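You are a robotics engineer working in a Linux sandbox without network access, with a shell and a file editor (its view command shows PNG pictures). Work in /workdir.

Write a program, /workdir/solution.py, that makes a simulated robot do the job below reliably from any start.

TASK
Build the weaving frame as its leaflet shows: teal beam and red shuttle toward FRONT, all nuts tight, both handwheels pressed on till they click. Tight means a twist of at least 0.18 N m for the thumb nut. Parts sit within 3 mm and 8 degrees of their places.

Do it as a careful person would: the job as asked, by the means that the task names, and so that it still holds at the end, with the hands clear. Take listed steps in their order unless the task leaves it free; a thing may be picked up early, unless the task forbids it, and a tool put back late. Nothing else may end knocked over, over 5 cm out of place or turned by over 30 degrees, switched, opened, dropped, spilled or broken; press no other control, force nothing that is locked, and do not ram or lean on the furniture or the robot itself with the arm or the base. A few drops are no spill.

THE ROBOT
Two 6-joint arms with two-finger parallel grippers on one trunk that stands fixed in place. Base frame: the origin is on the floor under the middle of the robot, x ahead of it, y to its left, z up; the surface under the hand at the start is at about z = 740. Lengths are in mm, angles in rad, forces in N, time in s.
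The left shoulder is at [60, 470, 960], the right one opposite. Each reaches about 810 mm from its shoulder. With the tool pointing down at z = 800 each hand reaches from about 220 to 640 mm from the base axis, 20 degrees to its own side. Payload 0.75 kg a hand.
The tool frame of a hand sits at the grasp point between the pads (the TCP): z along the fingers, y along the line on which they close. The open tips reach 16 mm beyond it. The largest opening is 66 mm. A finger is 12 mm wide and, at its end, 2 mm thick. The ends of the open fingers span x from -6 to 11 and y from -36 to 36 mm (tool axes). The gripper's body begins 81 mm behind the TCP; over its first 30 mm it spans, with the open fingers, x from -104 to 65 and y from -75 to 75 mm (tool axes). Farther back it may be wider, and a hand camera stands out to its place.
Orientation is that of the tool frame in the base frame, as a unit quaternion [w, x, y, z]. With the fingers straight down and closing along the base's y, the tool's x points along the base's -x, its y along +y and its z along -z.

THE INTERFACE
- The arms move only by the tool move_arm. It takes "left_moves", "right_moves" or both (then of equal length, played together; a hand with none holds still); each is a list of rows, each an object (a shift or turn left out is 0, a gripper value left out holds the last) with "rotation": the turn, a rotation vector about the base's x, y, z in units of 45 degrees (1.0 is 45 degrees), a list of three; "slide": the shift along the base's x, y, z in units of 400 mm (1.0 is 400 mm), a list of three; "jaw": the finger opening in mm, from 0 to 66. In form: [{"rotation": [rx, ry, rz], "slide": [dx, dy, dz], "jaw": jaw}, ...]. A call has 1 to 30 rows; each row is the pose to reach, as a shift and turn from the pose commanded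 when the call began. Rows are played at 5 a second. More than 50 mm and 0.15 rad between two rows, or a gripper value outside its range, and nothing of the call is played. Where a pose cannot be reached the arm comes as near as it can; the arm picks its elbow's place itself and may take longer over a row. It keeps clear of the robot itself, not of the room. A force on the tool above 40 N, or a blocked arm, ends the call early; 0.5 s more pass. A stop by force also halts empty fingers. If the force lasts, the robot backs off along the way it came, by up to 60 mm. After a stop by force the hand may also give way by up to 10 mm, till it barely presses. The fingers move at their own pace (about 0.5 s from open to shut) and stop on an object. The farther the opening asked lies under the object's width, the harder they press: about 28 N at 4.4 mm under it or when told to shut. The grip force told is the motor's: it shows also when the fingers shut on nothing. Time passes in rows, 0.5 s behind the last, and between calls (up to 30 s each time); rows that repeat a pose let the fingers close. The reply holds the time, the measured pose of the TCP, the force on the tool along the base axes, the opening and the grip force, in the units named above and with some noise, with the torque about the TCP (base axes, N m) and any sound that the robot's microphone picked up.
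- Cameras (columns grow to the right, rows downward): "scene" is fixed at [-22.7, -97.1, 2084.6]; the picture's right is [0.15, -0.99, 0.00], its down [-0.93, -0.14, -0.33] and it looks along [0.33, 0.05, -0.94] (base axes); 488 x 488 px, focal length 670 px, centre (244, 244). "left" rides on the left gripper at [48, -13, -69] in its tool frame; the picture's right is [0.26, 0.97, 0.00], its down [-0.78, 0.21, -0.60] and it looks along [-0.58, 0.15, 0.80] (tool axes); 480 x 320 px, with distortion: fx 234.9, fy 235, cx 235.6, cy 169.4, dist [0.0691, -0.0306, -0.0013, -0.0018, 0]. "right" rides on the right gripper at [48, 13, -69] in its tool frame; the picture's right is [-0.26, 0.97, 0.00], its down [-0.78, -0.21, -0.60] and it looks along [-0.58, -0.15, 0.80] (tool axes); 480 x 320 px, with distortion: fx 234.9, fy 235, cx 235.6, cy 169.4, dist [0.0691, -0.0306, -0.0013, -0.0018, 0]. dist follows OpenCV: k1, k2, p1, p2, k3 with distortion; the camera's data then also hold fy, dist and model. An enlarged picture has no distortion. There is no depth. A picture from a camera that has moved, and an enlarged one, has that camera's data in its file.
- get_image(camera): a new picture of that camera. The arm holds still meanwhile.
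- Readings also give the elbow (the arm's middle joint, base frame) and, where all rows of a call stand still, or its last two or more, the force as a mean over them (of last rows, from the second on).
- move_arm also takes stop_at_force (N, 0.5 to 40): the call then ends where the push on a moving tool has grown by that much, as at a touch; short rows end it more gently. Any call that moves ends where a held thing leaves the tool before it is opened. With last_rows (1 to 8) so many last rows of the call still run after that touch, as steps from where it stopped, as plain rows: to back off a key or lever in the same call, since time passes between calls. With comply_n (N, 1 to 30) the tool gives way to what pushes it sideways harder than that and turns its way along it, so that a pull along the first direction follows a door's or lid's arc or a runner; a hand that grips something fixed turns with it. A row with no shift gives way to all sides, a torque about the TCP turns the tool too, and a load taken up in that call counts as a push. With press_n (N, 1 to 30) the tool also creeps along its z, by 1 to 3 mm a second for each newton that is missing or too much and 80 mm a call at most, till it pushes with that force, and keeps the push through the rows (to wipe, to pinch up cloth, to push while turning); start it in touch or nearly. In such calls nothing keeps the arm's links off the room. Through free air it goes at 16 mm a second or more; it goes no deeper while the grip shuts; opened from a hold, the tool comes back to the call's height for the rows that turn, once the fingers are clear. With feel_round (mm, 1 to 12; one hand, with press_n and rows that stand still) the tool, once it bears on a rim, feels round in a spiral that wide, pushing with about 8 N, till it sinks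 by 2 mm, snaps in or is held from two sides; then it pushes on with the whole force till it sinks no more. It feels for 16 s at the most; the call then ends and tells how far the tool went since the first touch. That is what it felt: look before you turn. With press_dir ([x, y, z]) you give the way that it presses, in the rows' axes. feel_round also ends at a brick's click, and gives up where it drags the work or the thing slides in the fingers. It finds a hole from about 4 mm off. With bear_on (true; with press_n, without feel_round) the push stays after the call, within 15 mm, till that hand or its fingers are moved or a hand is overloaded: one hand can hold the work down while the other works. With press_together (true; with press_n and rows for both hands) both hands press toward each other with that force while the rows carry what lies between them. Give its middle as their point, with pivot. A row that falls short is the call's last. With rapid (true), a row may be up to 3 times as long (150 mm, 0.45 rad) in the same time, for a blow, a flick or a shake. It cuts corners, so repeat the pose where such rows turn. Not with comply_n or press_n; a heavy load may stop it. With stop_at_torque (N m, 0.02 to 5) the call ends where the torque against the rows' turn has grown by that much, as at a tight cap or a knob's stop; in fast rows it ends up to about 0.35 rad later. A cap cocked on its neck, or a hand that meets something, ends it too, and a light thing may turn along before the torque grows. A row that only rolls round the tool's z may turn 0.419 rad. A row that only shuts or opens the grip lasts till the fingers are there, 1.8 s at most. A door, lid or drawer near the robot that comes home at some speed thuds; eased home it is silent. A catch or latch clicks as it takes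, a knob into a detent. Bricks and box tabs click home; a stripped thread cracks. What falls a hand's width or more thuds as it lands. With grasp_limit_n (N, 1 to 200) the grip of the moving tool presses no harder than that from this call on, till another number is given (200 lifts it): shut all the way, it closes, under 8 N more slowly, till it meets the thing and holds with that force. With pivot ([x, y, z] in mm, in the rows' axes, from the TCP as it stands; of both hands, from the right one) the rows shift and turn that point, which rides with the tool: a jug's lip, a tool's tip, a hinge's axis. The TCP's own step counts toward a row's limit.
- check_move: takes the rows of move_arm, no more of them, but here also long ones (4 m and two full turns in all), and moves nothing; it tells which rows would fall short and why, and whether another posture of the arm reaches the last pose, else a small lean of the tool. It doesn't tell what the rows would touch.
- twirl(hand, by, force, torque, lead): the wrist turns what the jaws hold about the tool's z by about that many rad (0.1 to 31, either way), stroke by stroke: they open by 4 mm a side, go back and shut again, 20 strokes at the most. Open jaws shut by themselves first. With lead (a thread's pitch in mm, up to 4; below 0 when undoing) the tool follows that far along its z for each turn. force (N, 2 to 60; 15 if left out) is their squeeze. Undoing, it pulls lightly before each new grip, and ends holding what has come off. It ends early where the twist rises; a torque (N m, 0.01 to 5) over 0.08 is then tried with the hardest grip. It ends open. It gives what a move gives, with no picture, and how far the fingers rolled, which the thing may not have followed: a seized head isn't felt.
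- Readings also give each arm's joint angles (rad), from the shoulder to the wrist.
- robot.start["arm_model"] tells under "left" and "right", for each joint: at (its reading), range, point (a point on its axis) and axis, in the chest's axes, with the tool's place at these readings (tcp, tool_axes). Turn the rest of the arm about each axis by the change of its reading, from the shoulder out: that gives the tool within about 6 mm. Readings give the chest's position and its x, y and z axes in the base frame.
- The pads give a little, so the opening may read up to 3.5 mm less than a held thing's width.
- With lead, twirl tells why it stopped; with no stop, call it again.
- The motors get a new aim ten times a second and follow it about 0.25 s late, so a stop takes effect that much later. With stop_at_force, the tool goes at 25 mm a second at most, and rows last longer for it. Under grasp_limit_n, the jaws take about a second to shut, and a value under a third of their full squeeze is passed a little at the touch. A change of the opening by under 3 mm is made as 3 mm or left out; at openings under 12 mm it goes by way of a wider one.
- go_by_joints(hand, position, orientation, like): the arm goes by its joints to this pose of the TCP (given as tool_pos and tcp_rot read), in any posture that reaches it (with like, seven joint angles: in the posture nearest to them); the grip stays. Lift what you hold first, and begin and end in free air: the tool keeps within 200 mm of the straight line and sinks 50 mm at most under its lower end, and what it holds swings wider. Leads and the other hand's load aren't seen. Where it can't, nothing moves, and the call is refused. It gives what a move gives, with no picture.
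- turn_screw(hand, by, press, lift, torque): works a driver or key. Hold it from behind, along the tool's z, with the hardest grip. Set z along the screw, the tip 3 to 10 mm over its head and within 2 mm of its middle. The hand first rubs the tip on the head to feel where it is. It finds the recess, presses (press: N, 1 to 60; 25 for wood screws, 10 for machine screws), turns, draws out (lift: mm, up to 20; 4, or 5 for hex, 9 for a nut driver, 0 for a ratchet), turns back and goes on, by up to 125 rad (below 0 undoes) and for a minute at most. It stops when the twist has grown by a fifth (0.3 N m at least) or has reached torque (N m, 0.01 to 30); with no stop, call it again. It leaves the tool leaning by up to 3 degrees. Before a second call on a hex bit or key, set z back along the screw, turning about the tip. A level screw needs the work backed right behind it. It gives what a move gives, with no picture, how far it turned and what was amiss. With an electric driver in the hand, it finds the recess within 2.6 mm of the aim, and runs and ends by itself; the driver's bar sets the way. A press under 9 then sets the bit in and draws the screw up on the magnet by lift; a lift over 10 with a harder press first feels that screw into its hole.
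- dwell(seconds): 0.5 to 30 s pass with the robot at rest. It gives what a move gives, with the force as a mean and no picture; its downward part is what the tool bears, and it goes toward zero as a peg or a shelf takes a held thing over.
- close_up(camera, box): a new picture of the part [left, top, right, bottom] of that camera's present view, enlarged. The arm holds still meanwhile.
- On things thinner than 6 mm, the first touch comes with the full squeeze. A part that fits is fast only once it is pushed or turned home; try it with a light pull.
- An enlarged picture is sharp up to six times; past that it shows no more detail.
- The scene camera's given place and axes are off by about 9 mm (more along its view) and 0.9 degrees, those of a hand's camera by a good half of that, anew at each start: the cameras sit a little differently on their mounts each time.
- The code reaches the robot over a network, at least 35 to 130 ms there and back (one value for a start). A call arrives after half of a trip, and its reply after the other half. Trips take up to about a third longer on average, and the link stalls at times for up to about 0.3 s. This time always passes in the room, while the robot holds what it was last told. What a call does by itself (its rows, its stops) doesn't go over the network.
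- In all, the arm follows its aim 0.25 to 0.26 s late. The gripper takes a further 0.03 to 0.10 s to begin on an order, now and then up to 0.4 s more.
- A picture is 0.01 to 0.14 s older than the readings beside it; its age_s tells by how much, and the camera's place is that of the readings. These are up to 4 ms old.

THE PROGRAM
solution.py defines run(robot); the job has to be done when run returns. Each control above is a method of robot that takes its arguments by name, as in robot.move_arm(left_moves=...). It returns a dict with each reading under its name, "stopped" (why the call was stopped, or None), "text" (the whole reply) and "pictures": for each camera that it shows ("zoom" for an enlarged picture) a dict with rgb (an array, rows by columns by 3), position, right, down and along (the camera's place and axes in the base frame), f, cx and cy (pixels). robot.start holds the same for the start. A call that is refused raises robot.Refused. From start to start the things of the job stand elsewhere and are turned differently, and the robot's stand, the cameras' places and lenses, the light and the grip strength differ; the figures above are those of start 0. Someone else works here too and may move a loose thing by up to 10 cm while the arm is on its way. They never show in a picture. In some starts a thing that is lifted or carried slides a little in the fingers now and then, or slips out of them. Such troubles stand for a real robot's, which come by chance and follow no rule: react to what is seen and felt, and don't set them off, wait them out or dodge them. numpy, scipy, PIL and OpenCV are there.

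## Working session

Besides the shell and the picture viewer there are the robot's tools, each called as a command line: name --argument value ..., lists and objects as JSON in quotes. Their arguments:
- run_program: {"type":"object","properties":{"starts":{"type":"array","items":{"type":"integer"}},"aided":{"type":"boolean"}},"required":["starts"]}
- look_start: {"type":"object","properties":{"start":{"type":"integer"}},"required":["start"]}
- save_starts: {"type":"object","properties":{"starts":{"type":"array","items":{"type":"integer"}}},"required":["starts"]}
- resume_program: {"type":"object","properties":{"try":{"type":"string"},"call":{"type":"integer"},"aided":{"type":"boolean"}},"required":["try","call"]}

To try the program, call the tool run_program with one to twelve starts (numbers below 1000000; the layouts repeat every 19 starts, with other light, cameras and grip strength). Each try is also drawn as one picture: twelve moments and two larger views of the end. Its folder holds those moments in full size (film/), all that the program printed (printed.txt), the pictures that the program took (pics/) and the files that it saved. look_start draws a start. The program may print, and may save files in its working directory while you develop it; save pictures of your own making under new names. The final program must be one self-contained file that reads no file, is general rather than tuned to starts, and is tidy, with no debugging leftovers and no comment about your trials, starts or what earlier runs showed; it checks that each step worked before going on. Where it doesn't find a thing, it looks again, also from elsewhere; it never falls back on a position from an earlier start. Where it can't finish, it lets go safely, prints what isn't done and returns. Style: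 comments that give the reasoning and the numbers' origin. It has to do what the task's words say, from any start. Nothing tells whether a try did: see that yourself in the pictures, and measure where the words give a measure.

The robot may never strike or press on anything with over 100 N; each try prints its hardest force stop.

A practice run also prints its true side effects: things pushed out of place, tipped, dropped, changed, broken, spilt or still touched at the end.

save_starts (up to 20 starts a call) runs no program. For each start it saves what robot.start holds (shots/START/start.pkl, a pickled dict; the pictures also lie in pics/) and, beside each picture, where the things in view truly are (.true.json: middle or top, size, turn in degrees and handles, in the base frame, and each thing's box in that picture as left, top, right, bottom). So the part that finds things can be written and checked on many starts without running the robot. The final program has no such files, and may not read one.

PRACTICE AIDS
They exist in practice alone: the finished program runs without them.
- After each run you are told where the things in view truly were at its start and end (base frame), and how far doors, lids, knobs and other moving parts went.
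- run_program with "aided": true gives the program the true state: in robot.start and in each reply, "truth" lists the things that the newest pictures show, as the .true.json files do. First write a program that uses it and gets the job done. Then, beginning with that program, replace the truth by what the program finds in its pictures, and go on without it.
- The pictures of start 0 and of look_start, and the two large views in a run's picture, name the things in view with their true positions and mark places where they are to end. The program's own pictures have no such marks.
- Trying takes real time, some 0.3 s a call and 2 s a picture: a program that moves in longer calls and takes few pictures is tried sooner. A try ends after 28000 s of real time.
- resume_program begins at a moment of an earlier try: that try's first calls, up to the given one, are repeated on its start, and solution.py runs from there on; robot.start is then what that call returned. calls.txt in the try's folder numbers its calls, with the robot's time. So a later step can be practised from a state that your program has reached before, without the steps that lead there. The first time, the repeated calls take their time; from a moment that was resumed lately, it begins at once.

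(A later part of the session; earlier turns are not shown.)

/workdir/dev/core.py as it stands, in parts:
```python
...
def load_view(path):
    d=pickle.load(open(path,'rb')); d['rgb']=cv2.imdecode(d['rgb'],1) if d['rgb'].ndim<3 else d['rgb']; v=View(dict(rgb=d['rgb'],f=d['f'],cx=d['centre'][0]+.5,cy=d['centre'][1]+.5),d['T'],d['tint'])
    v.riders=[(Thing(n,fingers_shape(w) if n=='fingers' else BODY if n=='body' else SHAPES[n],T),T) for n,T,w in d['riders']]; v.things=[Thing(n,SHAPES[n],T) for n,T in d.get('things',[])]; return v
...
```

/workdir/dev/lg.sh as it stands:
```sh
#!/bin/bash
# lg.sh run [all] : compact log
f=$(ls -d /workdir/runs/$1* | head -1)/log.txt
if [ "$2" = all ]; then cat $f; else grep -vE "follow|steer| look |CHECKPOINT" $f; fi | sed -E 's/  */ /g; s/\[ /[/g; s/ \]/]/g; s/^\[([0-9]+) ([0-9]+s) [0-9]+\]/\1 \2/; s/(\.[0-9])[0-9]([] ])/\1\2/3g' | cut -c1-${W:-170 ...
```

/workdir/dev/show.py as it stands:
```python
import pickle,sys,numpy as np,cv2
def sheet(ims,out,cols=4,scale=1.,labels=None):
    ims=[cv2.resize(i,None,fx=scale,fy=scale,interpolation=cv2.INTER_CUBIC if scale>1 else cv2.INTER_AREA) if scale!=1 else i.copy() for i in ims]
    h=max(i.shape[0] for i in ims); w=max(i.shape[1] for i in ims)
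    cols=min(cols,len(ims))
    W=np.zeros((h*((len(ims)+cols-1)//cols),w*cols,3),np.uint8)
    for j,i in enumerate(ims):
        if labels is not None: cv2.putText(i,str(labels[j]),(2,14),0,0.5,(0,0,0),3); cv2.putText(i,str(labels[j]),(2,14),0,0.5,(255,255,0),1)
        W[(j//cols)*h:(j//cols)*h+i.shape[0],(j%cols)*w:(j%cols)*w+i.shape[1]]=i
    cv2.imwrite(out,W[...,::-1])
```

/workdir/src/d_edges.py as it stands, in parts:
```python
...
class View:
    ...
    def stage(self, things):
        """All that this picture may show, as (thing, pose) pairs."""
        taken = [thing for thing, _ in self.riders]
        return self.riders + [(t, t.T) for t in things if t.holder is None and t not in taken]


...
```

```bash
cd /workdir && cat src/g_search.py dev/devlog.py dev/v.py dev/off.py
```

```text
# ======================================================================================
# Searching the pictures for a part: its colour tells where to try, its edges decide.
# ======================================================================================

UPRIGHT, ON_SIDE, ON_OTHER_SIDE, UPSIDE_DOWN = (spin(EX, a * np.pi / 2) for a in (0, 1, -1, 2))
FLAT_DOWN = [UPRIGHT, spin(EY, np.pi / 2), spin(EY, -np.pi / 2)]
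# For each kind: how many there are, the colour to look for, and the ways it can lie.
KINDS = {
    "base": (1, "board", [UPRIGHT]),
    "side": (2, "wood", [UPRIGHT, ON_SIDE]),
    "teal beam": (1, "teal", [UPRIGHT]),
    "cream beam": (1, "cream", [UPRIGHT]),
    "heddle": (1, "wood", FLAT_DOWN[:2]),
    "shuttle": (1, "red", FLAT_DOWN[:2]),
    "shed stick": (1, "walnut", FLAT_DOWN[:2]),
    "wheel": (2, "black", [UPRIGHT, ON_SIDE, ON_OTHER_SIDE]),
    "nut": (4, "brass", [UPRIGHT, UPSIDE_DOWN, ON_SIDE]),
    "cap": (4, "walnut", [UPRIGHT, ON_SIDE, ON_OTHER_SIDE, UPSIDE_DOWN]),
}
# The places that the mat's rack and cradles have for parts; they are tried first.
HOLDERS = {"shuttle": [(-75, -245, 16.7)], "shed stick": [(-28, -245, 16.6)],
           "teal beam": [(27, -245, 22)], "cream beam": [(93, -245, 22)],
           "heddle": [(148, -245, 11.6)], "wheel": [(-134, -150, 23.4), (-134, -220, 23.4)]}
HALF_TURN = spin(EZ, np.pi)
MAT_TOP = Shape([box(both(MAT_HALF[0] - 6), both(MAT_HALF[1] - 6), (-1, 0), "mat")])


def doubt_of(across, up, tilt, yaw):
    """A pose's covariance from its spreads in mm and degrees."""
    return np.diag(np.array([across, across, up, tilt * DEG, tilt * DEG, yaw * DEG]) ** 2)


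def covered(view, stage):
    """The pixels that these things take up, and a little more."""
    mask = np.zeros(view.rgb.shape[:2], np.uint8)
    for thing, T in stage:
        for solid in thing.shape.solids[thing.name in ("mat", "table"):]:
            corners = carry(T, solid.corners)
            if view.depth(corners).min() < 20:
                corners = carry(T, np.linspace(*solid.ends.swapaxes(0, 1), 30).reshape(-1, 3))
            corners = corners[view.depth(corners) >= 20]
            if len(corners):
                pixels = np.rint(view.project(corners)).astype(np.int32)
                cv2.fillConvexPoly(mask, cv2.convexHull(pixels), 1)
    return cv2.dilate(mask, np.ones((3, 3))) > 0


def looks_like(view, material):
    """For each pixel, from 0 to 1, whether it has that material's colour."""
    k = MATERIALS.index(material)
    rgb = cv2.GaussianBlur(view.rgb, (0, 0), 0.8)
    tone, table = chroma(rgb), CHROMAS[MATERIALS.index("table")]
    off = np.linalg.norm(tone - CHROMAS[k], axis=2) / TONE_SPREAD[k]
    if material == "walnut":  # the table is as dark where it is shaded, but yellower
        off += 6 * ((tone - CHROMAS[k]) @ unit(table - CHROMAS[k]) / 0.27 - 0.15).clip(0)
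    # Brightness counts against the mat's: shade takes much away, a gleam adds little.
    light = np.log(rgb.mean(2) + LOG_FLOOR) - BRIGHTNESS[k]
    if view.blue.mean() > 0.02:
        light -= np.log(np.median(rgb[view.blue].mean(1)) + LOG_FLOOR) - BRIGHTNESS[0]
    off = np.hypot(off, np.maximum(light - 0.25, -0.7 - light).clip(0) / 0.12)
    return (1 / (1 + (off / 2) ** 4) * ~view.blue).astype(np.float32)


def lay(name, T, heights):
    """The part at that place, tipped and lowered till it lies as low as it can."""
    shape = SHAPES[name]
    T, middle = T @ pose(shape.middle), shape.middle
    tips = np.arange(-27, 28, 3) * DEG if name == "cap" else [0]
    trials = np.array([nudge(T, np.r_[0, 0, 0, a, b, 0]) @ pose(-middle)
                       for a, b in itertools.product(tips, repeat=2)])
    points = SKINS[name] @ trials[:, :3, :3].swapaxes(1, 2) + trials[:, None, :3, 3]
    lifts = (heights.under(points, 0.0) - points[..., 2]).max(1)
    tipped = np.linalg.norm(gap(trials, T)[:, 3:], axis=1)
    best = np.argmin(lifts + 4 * tipped)
    return shift(z=lifts[best]) @ trials[best]


def likely_places(name, views, things, heights, count):
    """Poses at which the part would account for colour not accounted for."""
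    _, material, rests = KINDS[name]
    shape, cell = SHAPES[name], 3.0
    # The yellow cloth, off the mat's left end, would pass for brass.
    low, high = (-220.0, -400.0), (220.0, 400.0 if name == "nut" else 460.0)
    votes = []
    for view in views:
        taken = covered(view, view.stage(things))
        # Over the mat, anything that is not blue is worth a try.
        over_mat = covered(view, [(Thing("mat's top", MAT_TOP), pose())]) & ~view.blue
        vote = np.maximum(2 * looks_like(view, material) - 1, 1.4 * over_mat - 1)
        votes.append(np.dstack([vote * ~taken, ~taken]))
    coloured = np.concatenate([s.corners for s in shape.solids
                               if s.material == MATERIALS.index(material)])
    places = []
    for rest, ground in itertools.product(rests, (4, TABLE_Z + 2) if name == "cap" else (2,)):
        corners = carry(rest, coloured - shape.middle)
        level = (corners[:, 2].max() + corners[:, 2].min()) / 2 - carry(
            rest, shape.corners - shape.middle)[:, 2].min()
        total = 0
        for view, vote in zip(views, votes):
            laid, seen = from_above(view, level + ground, low, high, cell, vote.astype(np.float32))
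            total = total + laid * seen[..., None]
        evidence = (total[..., 0] / (total[..., 1] + 0.7)).astype(np.float32)
        size = int(np.abs(corners).max() * 1.5 / cell) + 5
        scores, yaws = [], np.arange(0, 180, np.clip(400 / shape.radius, 4, 15)) * DEG
        for yaw in yaws:
            inside = np.zeros((2 * size + 1,) * 2, np.uint8)
            cells = carry(spin(EZ, yaw), corners)[:, 1::-1] / cell + size
            cv2.fillConvexPoly(inside, cv2.convexHull(np.rint(cells).astype(np.int32)), 1)
            around = cv2.dilate(inside, np.ones((9, 9))) - cv2.dilate(inside, np.ones((3, 3)))
            kernel = inside / inside.sum() - 0.5 * around / around.sum()
            scores.append(cv2.filter2D(evidence, -1, kernel.astype(np.float32)))
        best, yaw_at = np.max(scores, 0), yaws[np.argmax(scores, 0)]
        for _ in range(count):
            i, j = np.unravel_index(best.argmax(), best.shape)
            if best[i, j] < 0.3:
                break
            for half in (pose(), HALF_TURN):
                T = flat(*(low + cell * np.array([i, j])), 0, yaw_at[i, j]) @ half @ rest
                places.append(lay(name, T @ pose(-shape.middle), heights))
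            cv2.circle(best, (int(j), int(i)), int(min(shape.radius, 35) / cell), -9, -1)
    return places


def best_views(thing, T, views, things, count):
    """The views that show most of a thing at that pose, the nearer the better."""
    points = carry(T, SKINS[thing.name][::1 + len(SKINS[thing.name]) // 60])
    worth = np.zeros(len(views))
    for k, view in enumerate(views):
        depth = view.depth(points)
        inside = view.holds(view.project(points), 3) & (depth > 20)
        if inside.any():
            stage = [(t, P) for t, P in view.stage(things) if t is not thing]
            met = cast(stage, view.T[:3, 3], view.rays(view.project(points[inside])))[0]
            worth[k] = (met > depth[inside] - 3).sum() / len(points) / np.median(depth[inside])
    return [views[k] for k in np.argsort(-worth)[:count] if worth[k] > 0.25 * worth.max()]


def try_at(thing, T, views, things, rough=1.0):
    """Fits a part from a rough pose. Returns how well its edges show, and the pose."""
    views = best_views(thing, T, views, things, 4)
    if not views:
        return 0.0, T
    loose = thing.name == "cap"
    spread = doubt_of(5 * rough, 4 if loose else 1.5, 12 if loose else 1.5, 8 * rough)
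    turns = np.linspace(-1, 1, 7) * rough * 8 / thing.shape.radius
    middle = carry(T, thing.shape.middle) - T[:3, 3]
    search = np.array([np.r_[(x, y, 0) - np.cross(EZ * yaw, middle), 0, 0, yaw] for x, y, yaw in
                       itertools.product(*[np.linspace(-8, 8, 9) * rough] * 2, turns)])
    (T,), _, merit = fit([thing], views, things, spread, (10 * rough, 4.0, 2.5, 1.5), [T], search)
    return merit, T


ENOUGH = 0.5  # the agreement from which a part counts as seen; wrong poses reach about 0.4


def search(missing, views, things, stand):
    """Gives poses to as many of these parts, all of one kind, as the views show."""
    name, found = missing[0].name, []
    probe = Thing(name, SHAPES[name])
    for rough in (0, 1, 2):
        known = [t for t in things if t not in missing] + found
        if rough:
            heights = Heights(stand, [(t.shape, t.T) for t in known if t.holder is None])
            places = likely_places(name, views, known, heights, len(missing) - len(found) + rough)
        else:
            places = [pose(p) for p in HOLDERS.get(name, ())]
        tries = [try_at(probe, T, views, known, max(rough, 1)) for T in places]
        # A second go, from where the first ended, catches parts that were only half met.
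        tries += [try_at(probe, T, views, known) for merit, T in tries if 0.3 < merit < 0.75]
        for merit, probe.T in sorted(tries, key=lambda pair: -pair[0]):
            free = all(np.linalg.norm(probe.middle - t.middle) > 15 for t in known + found
                       if t.name not in ("mat", "table", "base"))
            if merit > ENOUGH and free and len(found) < len(missing):
                found.append(missing[len(found)])
                found[-1].T = probe.T
                found[-1].merit = merit  #DEV
        if len(found) == len(missing):
            break
    return found
import pickle as _pk, time as _tm, os as _os
np.set_printoptions(suppress=True,linewidth=200)
_LOGF=open('log.txt','w'); _T0=_tm.time(); _LOG=dict(n=0,calls=0,clock=0.,last=None)
def log(*a,view=None):
    if view is not None:
        _LOG['n']+=1; view.number=_LOG['n']; a=(f'#{view.number}',)+a
        _os.makedirs('views',exist_ok=True)
        b=_LOG.get('bench')
        _pk.dump(dict(rgb=cv2.imencode('.png',np.clip(np.rint(view.rgb/view.tint),0,255).astype(np.uint8))[1],tint=view.tint,f=view.f,centre=view.centre,T=view.T,
          things=[(t.name,t.T) for t in b.things if t.holder is None] if b else [],
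          riders=[(t.name,T,2*t.shape.solids[1].corners[0,1] if t.name=='fingers' else None) for t,T in view.riders]),open(f'views/{view.number:03d}.pkl','wb'))
    print(f'[{_LOG["calls"]} {_LOG["clock"]:.0f}s {_tm.time()-_T0:.0f}]',*[round(float(x),2) if isinstance(x,(float,np.floating)) else np.round(x,2) if isinstance(x,np.ndarray) else x for x in a],flush=True,file=_LOGF)
class _Counted:
    def __init__(s,r): s.r=r; s.start=r.start; s.Refused=r.Refused
    def __getattr__(s,k):
        def f(**kw):
            rep=getattr(s.r,k)(**kw); _LOG['calls']+=1; _LOG['clock']=rep.get('clock',_LOG['clock']); _LOG['last']=rep
            if rep.get('stopped') or 'ound' in rep['text'] or k=='twirl': log('   >>',k,repr(rep.get('stopped')),[l for l in rep['text'].splitlines() if not l.startswith(('left_','right_','chest','clock'))])
            return rep
        return f
def checkpoint(b):
    _os.makedirs('state',exist_ok=True)
    d=dict(calls=_LOG['calls'],parts=[{k:(v.name if k=='holder' and v else b.seats.index(v) if k=='seat' and v else v) for k,v in p.__dict__.items() if k!='shape'} for p in b.parts],
      arms=[dict(model=a.model.__dict__,aim=a.aim,bias=a.bias,tint=a.tint,q=a.q) for a in b.arms],
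      extra={k:v for k,v in b.__dict__.items() if isinstance(v,(np.ndarray,int,float))})
    _pk.dump(d,open(f'state/{_LOG["calls"]}.pkl','wb')); log('CHECKPOINT',_LOG['calls'])
def restore(cls,robot,path):
    d=_pk.load(open(path,'rb')); robot.start['pictures']={'scene':None}
    g=globals(); old=g['find_mat']; g['find_mat']=lambda *a:pose((480,0,749)); b=cls(robot); g['find_mat']=old
    for a,s in zip(b.arms,d['arms']):
        a.model.__dict__.update(s['model']); a.aim,a.bias,a.tint,a.q=s['aim'],s['bias'],s['tint'],s['q']
        if a.aim.shape!=(6,): a.assume(0)
    for p,s in zip(b.parts,d['parts']):
        p.__dict__.update(s)
        if p.holder: p.holder=[a for a in b.arms if a.name==p.holder][0]; p.holder.load=p
        if p.seat is not None: p.seat=b.seats[p.seat]; p.seat.part=p
    b.__dict__.update(d['extra']); _LOG['calls']=d['calls']; _LOG['bench']=b
    return b
# usage: v.py run n n n ... [s=scale] [raw] : overlays of what the program believed when it took these views
from core import *
run=glob.glob('/workdir/runs/'+sys.argv[1]+'*')[0]; ns=[int(a) for a in sys.argv[2:] if a.isdigit()]
sc=([float(a[2:]) for a in sys.argv if a.startswith('s=')]+[1.5 if len(ns)<=4 else 1])[0]
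ims=[]
for n in ns:
    v=load_view(f'{run}/views/{n:03d}.pkl'); g=min(2,110/np.median(v.rgb)) if np.median(v.rgb)<110 else 1
    ims.append(cv2.resize(np.clip(v.rgb*g,0,255).astype(np.uint8),None,fx=sc,fy=sc,interpolation=cv2.INTER_CUBIC) if 'raw' in sys.argv else overlay(v,v.things,sc=sc,gain=g,only=list(KINDS)))
sheet(ims,'/workdir/pics/a.png',cols=max(1,int(1500/(480*sc))),labels=ns)
from core import *
class FakeRobot:
    start={}
def load_bench(path,cls=None,dxy=(0,0)):
    d=pickle.load(open(path,'rb')); cls=cls or Bench
    r=FakeRobot(); r.start={'pictures':{'scene':None}}
    for n in ('left','right'):
        r.start.update({n+'_joint angles':list(np.insert(REST,2,0)),n+'_tcp_rot':[0,0,1,0],n+'_tool_pos':[0,0,0],n+'_width':66,n+'_ft_force':[0,0,0]})
    import core; old=core.find_mat; core.find_mat=lambda *a:pose((480,0,749)); b=cls(r); core.find_mat=old
    for a,s in zip(b.arms,d['arms']):
        a.model.__dict__.update(s['model']); a.model.first_stand=shift(-dxy[0],-dxy[1])@a.model.first_stand; a.q=REST.copy(); a.assume(0)
    for p,s in zip(b.parts,d['parts']): p.T=s['T']
    return b
STATES={0:'021_start0/state/44',7:'021_start7/state/44',13:'021_start13/state/44',8:'012_start8/state/44',1:'023_start20/state/44',2:'023_start21/state/44',3:'023_start22/state/44',4:'023_start23/state/46',5:'023_start24/state/44',6:'023_start25/state/44',9:'023_start28/state/44',10:'023_start29/state/46'}
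def layout(k,cls=None):
    fake={15:(5,(0,50)),18:(13,(-100,0)),12:(2,(0,50)),17:(10,(-50,0)),16:(3,(-50,50))}
    k,d=fake.get(k,(k,(0,0)))
    return load_bench(f'/workdir/runs/{STATES[k]}.pkl',cls,d)
```

```bash
cd /workdir && W=200 dev/lg.sh 026 all | head -75; ls runs/026_start8 runs/026_start8/state
```

```text
104 0s MOVE teal beam right 2.19 [-66. 0.] [0. -5.35 6.8] [0. 0.2 -0.9]
106 139s follow left 34 [1.97 2. -1.28 -9.2 -2.6 2.5] [1.4 -2.3 1.3]
107 143s follow right 19 [0.44 1.63 -0.0 5.4 -0.8 2.2] [-3.8 -1.9 0.8]
108 143s #1 look right True [-0.7 -0.7 -0.3 -1.1 -0.3 1.3] 2
108 143s measure teal beam 1 tries 12 0.5 [-0.5 -0.16 -0.72 16.8 103.3 1.2]
109 145s follow right 5 [-0.34 -1.25 0.5 -2.9 -1.4 -3.0] [0.6 1.1 1.1]
109 145s steer [-0.29 -1.29 -3.4 -2.9 -1.4 -3.0] [-4.3 -5.6 -1. 6.4 -2.4 -6.] [0.6 1.1 1.1]
110 146s steer [-0.51 -0.5 -5.06 -4.0 -0.0 -2.0] [-2.2 -4.1 -3.9 -2.8 2.3 5.7] [0.9 0.7 1.]
111 147s steer [1.11 0.67 -1.4 0.0 -9.0 -2.5] [-1.2 -5. -4.2 -1.8 -3.5 6.4] [-0.3 0.8 1.1]
112 148s steer [0.62 1.17 0.0 1.2 -7.7 0.9] [-0.6 -4.9 -4.9 2.8 -4.9 1.3] [-0.5 0. 1.1]
113 148s reached [-1.41 -0.8 0.17]
114 150s gripped 26.5 29
115 151s follow right 5 [0.87 1.59 -1.5 3.2 2.2 -1.1] [0.1 -0.1 -2.2]
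116 151s #2 look right True [-0.3 -0. 0.2 -0.7 -1.4 -0.3] 1
116 151s measure teal beam 1 tries 0 0.82 [0.08 -0.6 0.1 -5.6 0.3 2.1]
116 151s CHECKPOINT 116
117 154s follow right 13 [0.74 0.38 2.6 2.1 -3.4 2.1] [-3.1 -5.1 -0.0]
118 154s #3 look right True [0.9 0.4 -0.6 0. 7.4 0.8] 2
118 154s measure teal beam 1 tries 0 0.91 [-0.17 -0.3 -0.6 -6.5 -1.1 1.4]
118 154s measure base 3 tries 0 0.92 [0.08 0.1 0.0 -0.0 0.2 0.0]
118 154s peck 0 height 44.24 False [0.57 0.3 -44.2 8.2 -0.0 0.8]
119 156s follow right 4 [1.89 -0.39 -0.3 -1.7 1.2 -7.5] [0.8 0.5 0.6]
119 156s steer [1.92 -0.41 -2. -1.7 1.2 -7.5] [0.8 -7.2 -1. 4.7 -2.4 -6.] [0.8 0.5 0.6]
120 157s steer [0.74 -0.2 -2. -0.79 6.2 -6.3] [1.0 -7.6 -2.4 2.7 -0.0 -0.4] [-0.5 0.2 0.3]
121 158s steer [2.26 1.85 -2. 11.3 -3.0 -6.4] [1.1 -12.7 -2.6 0.1 -10.0 3.6] [-2.1 -3.3 0.1]
122 159s steer [-0.31 -0.65 -2. -0.7 6.8 2.0] [1.2 -10.8 -2.7 -0.1 -3.5 0.8] [0.4 0.1 0.2]
123 160s steer [-0.54 -0.59 -2. -3.2 8.9 4.2] [1.3 -8.1 -8.1 -1.0 5.9 -0.7] [0.9 0.7 -0.1]
124 160s steer [1.24 1.83 -2. 10.2 -0.9 2.0] [1.5 -11.6 -7.8 -0.5 -4.2 -3.3] [-2.2 -3.5 0.2]
125 161s steer [0.25 0.51 -2. 5.3 3.8 1.4] [1.3 -12.0 -7.0 0.7 -4.5 -5.0] [-2.3 -2.3 0.7]
126 162s steer [-0.45 -0.02 -2. 2.1 7.2 0.4] [1.5 -8.8 -7.3 1.8 -4.1 -5.1] [-1.1 -2. 0.7]
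127 163s steer [-0.04 0.42 -2. 5.5 3.8 1.6] [1.5 -11.1 -7.2 2.7 -4.6 -7.1] [-1.9 -3.2 0.1]
128 164s steer [-0.76 -0.29 -2. 1.8 6.7 1.0] [1.9 -9.1 -7.0 3.5 -2.5 -7.3] [-1.1 -1.5 0.2]
129 164s lowered 12.93 of 15 owed 0 [0.59 0.6 -12.9 8.9 -0.5 0.5]
130 165s follow right 2 [-0.23 -0.97 0.6 2.1 0.8 1.7] [-0.5 0.1 1.3]
130 165s steer [-0.25 -0.95 -2.5 2.1 0.8 1.7] [-1.2 -7.5 -1. 4.7 -2.4 -6.] [-0.5 0.1 1.3]
131 166s steer [0.48 0.68 -1.2 1.9 -3.5 -0.6] [1. -6.3 -10.8 -4.1 6.3 3.2] [1.4 2. 0.8]
132 167s lowered -0.71 of -1 owed 0.73 [0.4 0.8 0.7 2.4 -3.7 -0.5]
133 167s #4 look right True [0.7 0.4 -0.6 -1.2 5.9 -0.4] 2
133 167s measure teal beam 1 tries 0 0.82 [0.08 0.1 0.4 8.4 -2.2 -0.3]
133 167s measure base 3 tries 0 0.98 [-0.13 -0.1 -0.0 0.0 -0.0 1.8]
133 167s peck 1 height -0.26 False [-0.13 0.0 0.2 -4.3 -0.0 2.0]
135 170s follow right 6 [-0.08 -0.83 0.0 -3.3 -1.6 0.3] [0.6 0.8 -2.1]
136 170s #5 look right True [0.3 0.2 -0. -1.3 1.9 -0.6] 1
136 170s measure teal beam 1 tries 12 0.71 [-0.13 -0.2 -1.7 -2.1 -117.6 0.4]
136 170s SEATED teal beam [0.13 0.21 1.7 2.1 117.6 -0.4]
136 170s CHECKPOINT 136
136 170s MOVE cream beam right 2.3 [66. 0.] [0. -5.35 6.85] [0. 0.2 -0.9]
137 173s follow right 10 [-1.87 0.09 -3.0 -5.8 1.7 1.2] [4.1 2.1 -0.9]
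138 173s #6 look right True [0.2 -0.1 0.3 1.1 0. -0.2] 1
138 173s measure cream beam 1 tries 0 0.96 [-0.09 -0.1 -0.0 17.2 -75.9 2.0]
139 175s follow right 5 [0.55 -0.37 0.4 2.4 -2.8 -3.2] [-3.1 -1.0 1.0]
139 175s steer [1.37 -0.36 -3.4 2.4 -2.8 -3.2] [-4.3 -6.0 -18. 5.7 -2.4 -6.] [-3.1 -1.0 1.0]
140 176s steer [-0.62 0.01 -5.9 1.1 8.4 0.4] [-2.9 -4. -18.1 4.8 3.6 -3.9] [-2.7 -1.8 1.3]
141 177s steer [-0.64 0.12 -1.9 2.1 7.3 2.9] [-3.1 -5.0 -17.2 7.8 5.7 -8.8] [-1.5 -0.5 1.7]
142 178s steer [-1.4 -0.07 -0.81 0.7 9.4 5.1] [-2.8 -5.0 -16.4 8.5 9.8 -12.5] [-2. 0.0 0.9]
143 178s reached [-0.15 -0.35 0.0]
144 180s gripped 26.5 29
145 182s follow right 5 [0.59 0.43 0.8 -1.2 0.6 3.5] [-0.9 -1.3 -3.7]
146 182s #7 look right True [-0.1 -0.2 -0. 0.7 -0.4 0.4] 0
146 182s measure cream beam 1 tries 0 0.88 [-0.22 0.3 1.1 -6.5 -3.2 -2.1]
146 182s CHECKPOINT 146
147 185s follow right 15 [0.28 3.97 5.8 12.4 -4.0 6.0] [-1.4 -1.4 0.5]
148 185s #8 look right True [-0.3 0.3 0.1 1.1 -0.3 0.6] 1
148 185s measure cream beam 1 tries 0 0.89 [-0.04 0.0 0.0 -2.0 -1.7 0.4]
148 185s measure base 4 tries 0 0.58 [-0.34 0. -0.0 0.0 0.0 2.6]
148 185s peck 0 height 39.14 True [0.59 3.5 -39.1 13.7 0.0 8.2]
149 187s follow right 4 [1.68 -1.28 0.9 3.5 -6.2 -3.3] [1.9 2.9 -2.6]
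149 187s steer [0.83 -3.62 -2. -15.3 -0.6 -5.3] [0.8 -39.0 -3.2 2.5 -2.4 -6.] [1.9 2.9 -2.6]
150 188s follow right 1 [-1.17 -1.18 -2.2 -6.5 7.7 -1.2] [2.9 2.7 -0.8]
150 188s steer [-0.96 -2.3 -2. -9.07 8.6 -2.8] [0.8 -30.8 -3.2 -3.5 2.4 6.] [2.9 2.7 -0.8]
151 189s follow right 1 [0.47 -0.11 -0.5 -0.7 -1.8 -0.6] [1. 0.2 -0.7]
151 189s steer [0.19 -0.8 -2. -1.52 2.2 -1.5] [0.8 -23.8 -3.2 -3.5 2.4 6.] [1. 0.2 -0.7]
152 190s follow right 1 [0.68 0.66 -0.0 3.8 -4.1 -0.0] [-2.9 -3.9 -0.5]
152 190s steer [0.76 0.44 -2. 5.6 -2.0 -0.5] [0.8 -11.2 -3.2 -3.6 2.4 6.] [-2.9 -3.9 -0.5]
153 190s steer [0.97 0.95 -2. 9.1 -5.8 1.2] [1.1 -14.5 -2.6 -5.1 -2. 5.5] [-5.1 -5.3 -0.6]
runs/026_start8:
calls.txt
film
film.png
log.txt
pics
printed.txt
solution.py
state
views

runs/026_start8/state:
116.pkl
136.pkl
146.pkl
```

```bash
cd /workdir/dev && cat core.py | head -60 && python v.py 026 7 8 9 14
```

```text
import sys,os,pickle,time,json,glob
sys.path.insert(0,'/workdir/dev')
for f in sorted(glob.glob('/workdir/src/*.py')): exec(compile(open(f).read(),f,'exec'))
np.set_printoptions(suppress=True,linewidth=200)
def log(*a,view=None): print(*[round(float(x),2) if isinstance(x,(float,np.floating)) else np.round(x,2) if isinstance(x,np.ndarray) else x for x in a])
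from show import sheet
campose=camera_pose; VERBOSE=False
def load_view(path):
    d=pickle.load(open(path,'rb')); d['rgb']=cv2.imdecode(d['rgb'],1) if d['rgb'].ndim<3 else d['rgb']; v=View(dict(rgb=d['rgb'],f=d['f'],cx=d['centre'][0]+.5,cy=d['centre'][1]+.5),d['T'],d['tint'])
    v.riders=[(Thing(n,fingers_shape(w) if n=='fingers' else BODY if n=='body' else SHAPES[n],T),T) for n,T,w in d['riders']]; v.things=[Thing(n,SHAPES[n],T) for n,T in d.get('things',[])]; return v
def overlay(view,things,sc=2,only=None,gain=1):
    im=cv2.resize(np.clip(view.rgb*gain,0,255).astype(np.uint8),None,fx=sc,fy=sc,interpolation=cv2.INTER_CUBIC)
    st=view.stage(things)
    for t,_ in st:
        if only and t.name not in only or t.name in('table','body'): continue
        e=Edges(view,st,t,1.5,spacing=4./sc)
        if not e.count: continue
        off,w=e.nearest(np.zeros(e.count),1.3)
        for (u,v),ww in zip(view.project(e.points),w):
            cv2.circle(im,(int(round(((u+.5)*sc-.5)*16)),int(round(((v+.5)*sc-.5)*16))),12,(0,255,0) if ww>.25 else (255,0,255),-1,cv2.LINE_AA,4)
    return im
```

View /workdir/pics/a.png

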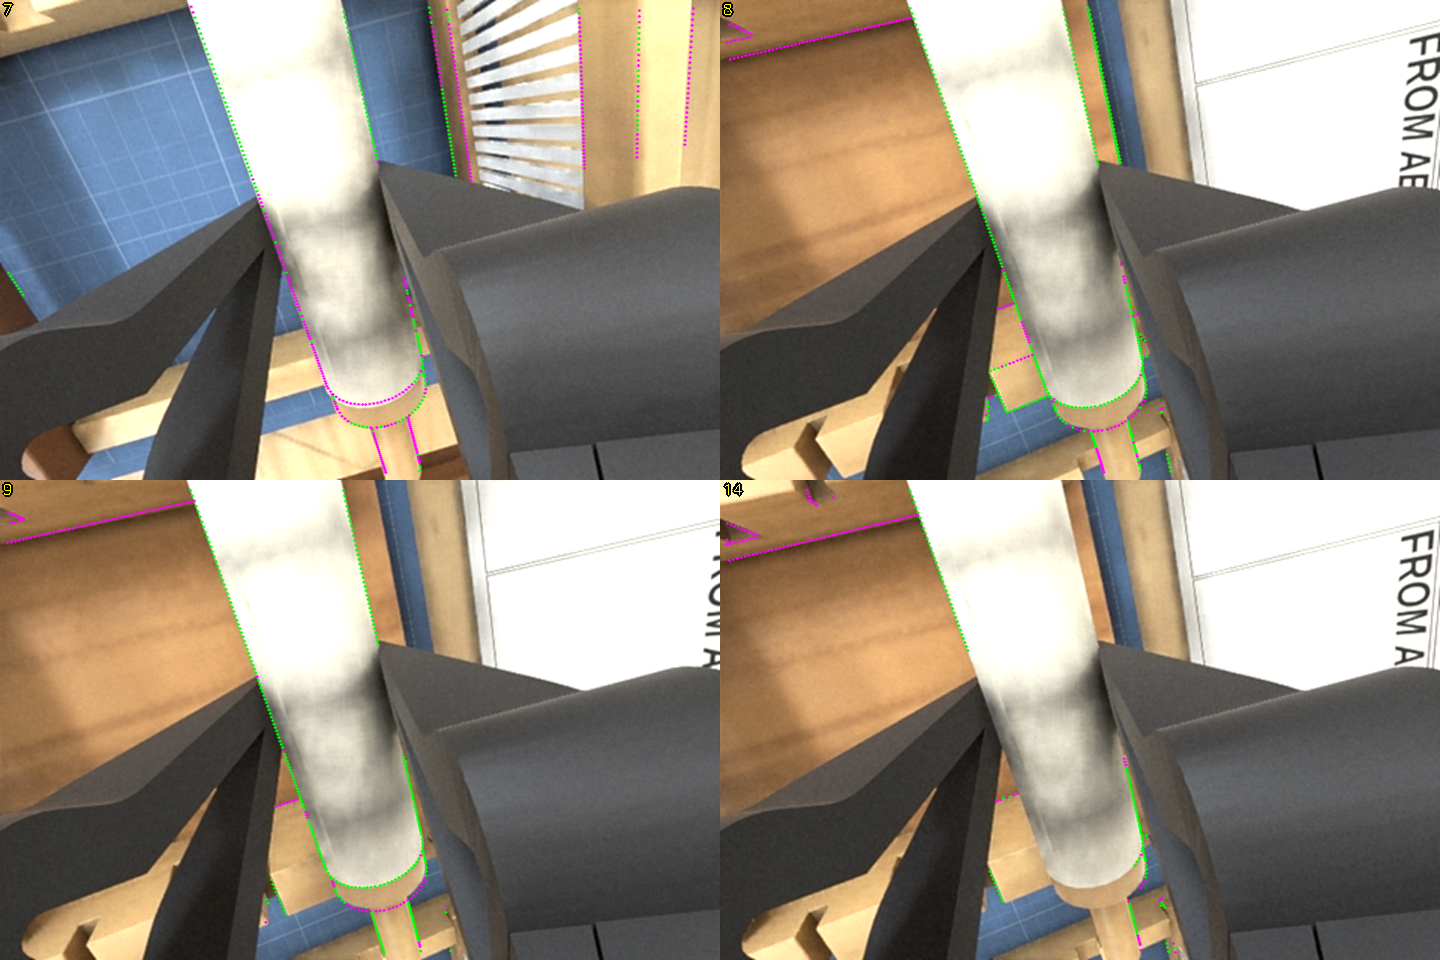

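```bash
cd /workdir/dev && cat > t40.py <<'E'
from core import *
for n in (3,8,9,14):
    v=load_view(f'/workdir/runs/026_start8/views/{n:03d}.pkl')
    print(n,[(t.name,float('%.1e'%abs(np.linalg.det(T[:3,:3])-1))) for t,T in v.stage(v.things) if abs(np.linalg.det(T[:3,:3])-1)>1e-9])
E
python t40.py; grep -n "inverse(" ../src/e_locate.py ../src/d_edges.py ../src/g_search.py; cat ../src/e_locate.py
```

```text
3 [('base', 1.2e-07), ('side', 9.5e-06), ('side', 1.2e-07)]
8 [('base', 0.00077), ('side', 0.00078), ('side', 0.00077), ('teal beam', 0.064)]
9 [('base', 0.064), ('side', 0.064), ('side', 0.064), ('teal beam', 0.13)]
14 [('cream beam', 0.015), ('base', 0.064), ('side', 0.064), ('side', 0.064), ('teal beam', 0.13)]
../src/d_edges.py:290:        motion = nudge(poses[0], step) @ inverse(poses[0])

# ======================================================================================
# Where the cameras are. The mat's printed grid (10 mm, every fifth line bold) gives a hand
# camera's true pose; the fingers in its picture give its seat on the gripper.
# ======================================================================================

def camera_pose(picture):
    axes = np.array([picture["right"], picture["down"], picture["along"]], float).T
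    return pose(picture["position"], Rotation.from_matrix(axes).as_matrix())


def from_above(view, z, low, high, cell, image):
    """The image as it would lie on the level z: rows count x and columns y."""
    x, y = (np.arange(a, b, cell) for a, b in zip(low, high))
    points = np.stack(np.broadcast_arrays(x[:, None], y[None, :], z), -1)
    pixels = view.project(points)
    return view.colours(pixels, image), view.holds(pixels, 1) & (view.depth(points) > 1)


def on_level(view, pixels, z):
    rays = view.rays(pixels)
    return view.T[:3, 3] + rays * (z - view.T[2, 3]) / np.minimum(rays[:, 2:], -1e-3)


def find_mat(picture, height):
    """The mat's rough pose in the robot's frame: the rectangle that holds most blue."""
    view = View(picture, camera_pose(picture))
    cell, low, high = 5.0, np.array([50.0, -750.0]), np.array([950.0, 750.0])
    blue, _ = from_above(view, height, low, high, cell, view.blue.astype(np.float32))
    grid = np.stack(np.meshgrid(*[np.arange(-90, 91) * cell] * 2, indexing="ij"), -1)
    best = (0, None)
    for yaw in np.arange(-40, 41, 2) * DEG:
        beyond = (np.abs(grid @ turn(EZ * yaw)[:2, :2]) - MAT_HALF).max(-1)
        kernel = np.where(beyond < 0, 1 + beyond.clip(-30) / 100, -1.0 * (beyond < 30))
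        score = cv2.filter2D(blue, -1, kernel.astype(np.float32), borderType=cv2.BORDER_CONSTANT)
        x, y = low + np.array(np.unravel_index(score.argmax(), score.shape)) * cell
        best = max(best, (score.max(), flat(x, y, height, yaw)), key=lambda pair: pair[0])
    return best[1] if best[0] * cell ** 2 > 0.08 * 4 * MAT_HALF.prod() else None


def open_mat(view):
    """Pixels well inside the bare mat, its pale lines included."""
    closed = cv2.morphologyEx(view.blue.astype(np.uint8), cv2.MORPH_CLOSE, np.ones((3, 3)))
    return cv2.erode(closed, np.ones((7, 7))) > 0


def paleness(view, blur):
    return cv2.GaussianBlur(np.log(view.rgb[..., :2].sum(2) + 10), (0, 0), blur)


class GridLines(Marks):
    """The middles of the grid's cell sides that a view shows."""

    def __init__(self, view, reach):
        x, y = np.meshgrid(*[np.arange(-half, half + 1, 10.0) for half in GRID_HALF])
        nodes = np.c_[x.ravel(), y.ravel(), 0 * x.ravel()]
        along = np.repeat([EX, EY], len(nodes), 0)
        points = np.r_[nodes, nodes] + 5 * along
        pixels = view.project(points)
        keep = ((points[:, :2] <= GRID_HALF).all(1) & (view.depth(points) > 20)
                & view.holds(pixels, 4))
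        keep[keep] = open_mat(view)[tuple(pixels[keep, ::-1].T.astype(int))]
        points, along, pixels = points[keep], along[keep], pixels[keep]
        tangent = view.project(points + along) - pixels
        across = unit(tangent)[:, ::-1] * (1, -1)
        apart = np.abs(((view.project(points + along[:, [1, 0, 2]]) - pixels) * across).sum(1))
        keep = apart > 0.45  # lines under 4.5 px apart run together
        self.view, self.points, self.across = view, points[keep], across[keep]
        self.count = len(self.points)
        if not self.count:
            return
        self.scale, self.expect = view.f / view.depth(self.points), np.ones(self.count)
        line = np.arange(-20, 21)[None, :, None] * self.STEP
        middle = pixels[keep, None] + self.across[:, None] * line
        pale = paleness(view, 0.6)
        profile = np.mean([view.colours(middle + tangent[keep, None] * s, pale)
                           for s in np.linspace(-3.6, 3.6, 7)], 0)
        ridge = profile[:, 4:-4] - (profile[:, :-8] + profile[:, 8:]) / 2
        self.likeness = np.clip(ridge / 0.04, 0, 1)
        self._peaks(ridge, np.maximum(min(reach, 4.5) * apart[keep], 1.2))
        self.axis, self.weight = along[keep, 0].astype(int), ridge[:, 14:19].max(1).clip(0, 0.3)

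    def slip(self):
        """The shift in whole cells that puts the boldest lines where the mat has them."""
        shift = np.zeros(3)
        for k in (0, 1):
            mine = self.axis == k
            fifth = np.rint((GRID_HALF[k] - self.points[mine, k]) / 10).astype(int) % 5
            counts = np.bincount(fifth, None, 5)
            boldness = np.bincount(fifth, self.weight[mine], 5) / np.maximum(counts, 1)
            if counts.min() >= 4 and boldness.max() > 1.25 * boldness[0]:
                shift[k] = 10 * ((boldness.argmax() + 2) % 5 - 2)
        return shift


def trace_grid(view, spread):
    """Moves the view's camera onto the grid. Returns the pose's covariance if enough of
    the grid is seen and agrees, else None."""
    start = view.T
    for reach in (4.0, 2.5, 1.5):
        lines = GridLines(view, reach)
        if lines.count < 25:
            break
        slopes = -lines.jacobian(view.T[:3, 3])
        step, doubt = settle([(lines, slopes)], gap(view.T, start), spread, reach)
        view.T = nudge(view.T, step)
    else:
        found, weight = lines.nearest(slopes @ step, 2.0)
        clear = weight > 0.2
        miss = np.abs(found - slopes @ step) / lines.scale
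        if clear.mean() > 0.6 and np.median(miss[clear]) < 0.3:
            view.T = pose(lines.slip()) @ view.T
            return doubt
    view.T = start
    return None


def guess_from_grid(view):
    """A camera pose from the grid alone, for a start that is up to 8 degrees and 25 mm
    off in height: the turn from where the two families of lines meet, the height and the
    place from their spacing and phase, up to whole bold squares."""
    pale, inside = paleness(view, 1.0), open_mat(view)
    if inside.mean() < 0.03:
        return view.T
    xx, yy, xy = (cv2.Sobel(pale, -1, a, b) for a, b in ((2, 0), (0, 2), (1, 1)))
    ridge = np.hypot((xx - yy) / 2, xy) - (xx + yy) / 2
    a, b, c = (cv2.GaussianBlur(v * inside, (0, 0), 2.5)
               for v in (xx * xx + xy * xy, xy * (xx + yy), yy * yy + xy * xy))
    chosen = inside & (ridge > np.percentile(ridge[inside], 75))
    pixels = np.argwhere(chosen)[:, ::-1]
    angle = np.arctan2(2 * b, a - c)[chosen] / 2
    rays = view.rays(pixels)
    planes = np.cross(rays, view.rays(pixels + np.c_[-np.sin(angle), np.cos(angle)]))
    steep = unit(rays)[:, 2] < -0.4
    runs_along = (np.abs(planes[:, 1]) < np.abs(planes[:, 0])).astype(int)[steep]
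    rays, weight = rays[steep], np.minimum(ridge[chosen], np.percentile(ridge[chosen], 92))[steep]
    ways = [line_direction(rays[runs_along == k], weight[runs_along == k], k) for k in (0, 1)]
    righting = Rotation.from_matrix([ways[0], ways[1], np.cross(*ways)]).as_matrix()
    rays = rays @ righting.T
    slants = [(rays[:, k] / -rays[:, 2])[runs_along != k] for k in (0, 1)]
    weights = [weight[runs_along != k] for k in (0, 1)]
    heights = view.T[2, 3] + np.arange(-30, 30, 0.25)
    waves = [np.exp(0.2j * np.pi * heights[:, None] * s) @ w for s, w in zip(slants, weights)]
    best = np.argmax(np.abs(waves[0]) + np.abs(waves[1]))
    T = pose((0, 0, heights[best]), righting @ view.T[:3, :3])
    for k in (0, 1):
        phase = np.angle(waves[k][best]) * 5 / np.pi
        line = (heights[best] * slants[k] - phase) / 10
        on = np.abs(line - np.rint(line)) < 0.25
        fifth = np.rint(line[on]).astype(int) % 5
        boldness = np.bincount(fifth, weights[k][on] ** 2, 5) / (np.bincount(fifth, None, 5) + 1)
        place = GRID_HALF[k] - phase - 10 * boldness.argmax()
        T[k, 3] = place + 50 * np.rint((view.T[k, 3] - place) / 50)
    return T


def line_direction(rays, weight, axis):
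    """The direction near that axis about which the rays bunch into the fewest planes."""
    ahead, aside, down = rays[:, axis], rays[:, 1 - axis], -rays[:, 2]
    best = np.zeros(2)
    for span, step, width in ((0.15, 0.01, 0.006), (0.012, 0.002, 0.003)):
        trials, bins = np.arange(-span, span + 1e-9, step), int(3.2 / width)
        sharpness = []
        for swing in best[0] + trials:
            angle = np.arctan2(aside - swing * ahead, down - (best[1] + trials)[:, None] * ahead)
            slot = ((angle + 1.6) / width).astype(int) + bins * np.arange(len(trials))[:, None]
            counts = np.bincount(slot.ravel(), np.tile(weight, len(trials)), bins * len(trials))
            counts = counts.reshape(len(trials), bins)
            spikes = cv2.GaussianBlur(counts, (3, 1), 0) - cv2.blur(counts, (int(0.06 / width) | 1, 1))
            sharpness.append((spikes ** 2).sum(1))
        best = best + trials[list(np.unravel_index(np.argmax(sharpness), (len(trials),) * 2))]
    return unit(np.eye(3)[axis] + best[0] * np.eye(3)[1 - axis] - best[1] * EZ)


def count_squares(view):
    """Shifts the camera by whole bold squares till the mat ends where its blue does."""
    rim = np.array([(s * MAT_HALF[0], t * MAT_HALF[1], 0) for s, t in itertools.product(
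        np.linspace(-1, 1, 41), repeat=2) if max(abs(s), abs(t)) == 1])
    outward = np.trunc(rim / np.r_[MAT_HALF, 1])
    blue = view.blue.astype(np.float32)
    spots = on_level(view, np.argwhere(open_mat(view))[::20, ::-1], 0.0)

    def merit(move):
        inner, outer = (view.project(rim + s * outward - move) for s in (-6, 6))
        seen = view.holds(inner, 1) & view.holds(outer, 1)
        ends = view.colours(inner, blue) * (1 - view.colours(outer, blue))
        spilt = (np.abs(spots + move)[:, :2] > MAT_HALF + 6).any(1).mean()
        return ends @ seen - 300 * spilt - np.linalg.norm(move) / 25

    moves = np.array(list(itertools.product(range(-100, 101, 50), range(-100, 101, 50), [0])))
    view.T = pose(max(moves, key=merit)) @ view.T


def find_mount(side, shots):
    """The camera's pose in the tool frame, from pictures of the empty fingers at several
    openings, and how well their outlines agree. shots: (picture, opening) pairs."""
    nominal = nominal_mount(side)
    views = [View(picture, nominal) for picture, _ in shots]
    hands = [Thing("fingers", fingers_shape(opening), pose()) for _, opening in shots]

    def rows_for(reach):
        rows = []
        for view, hand in zip(views, hands):
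            edges = Edges(view, [(hand, hand.T)], hand, reach)
            # Only the outlines of the fingers' straight ends are known exactly.
            edges.expect = 1.0 * ((edges.points[:, 2] > -20) & (edges.material == UNKNOWN).any(0))
            rows.append((edges, -edges.jacobian(view.T[:3, 3])))
        return rows

    # The fingers are the darkest thing in view: try all seats for the strongest contrast.
    moves = np.array(list(itertools.product(np.arange(-16, 17, 1.6), repeat=3)))
    contrast = np.zeros(len(moves))
    for view, (edges, _) in zip(views, rows_for(1.0)):
        some = np.flatnonzero(edges.expect)[::3]
        outward = edges.across[some] * np.where(edges.material[1, some] == UNKNOWN, 1, -1)[:, None]
        pixels = view.project(edges.points[some] - moves[:, None])
        light = np.log(cv2.GaussianBlur(view.rgb.max(2), (0, 0), 1.5) + LOG_FLOOR)
        rise = view.colours(pixels + 4 * outward, light) - view.colours(pixels - 4 * outward, light)
        contrast += np.clip(rise, -0.6, 0.6).sum(1)
    mount = pose(moves[contrast.argmax()]) @ nominal
    spread = np.diag([6.0 ** 2] * 3 + [0.015 ** 2] * 3)
    for reach in (2.5, 1.5, 0.8, 0.8):
        for view in views:
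            view.T = mount
        rows = rows_for(reach)
        step, _ = settle(rows, gap(mount, nominal), spread, reach)
        mount = nudge(mount, step)
    return mount, agreement(rows, step)
```

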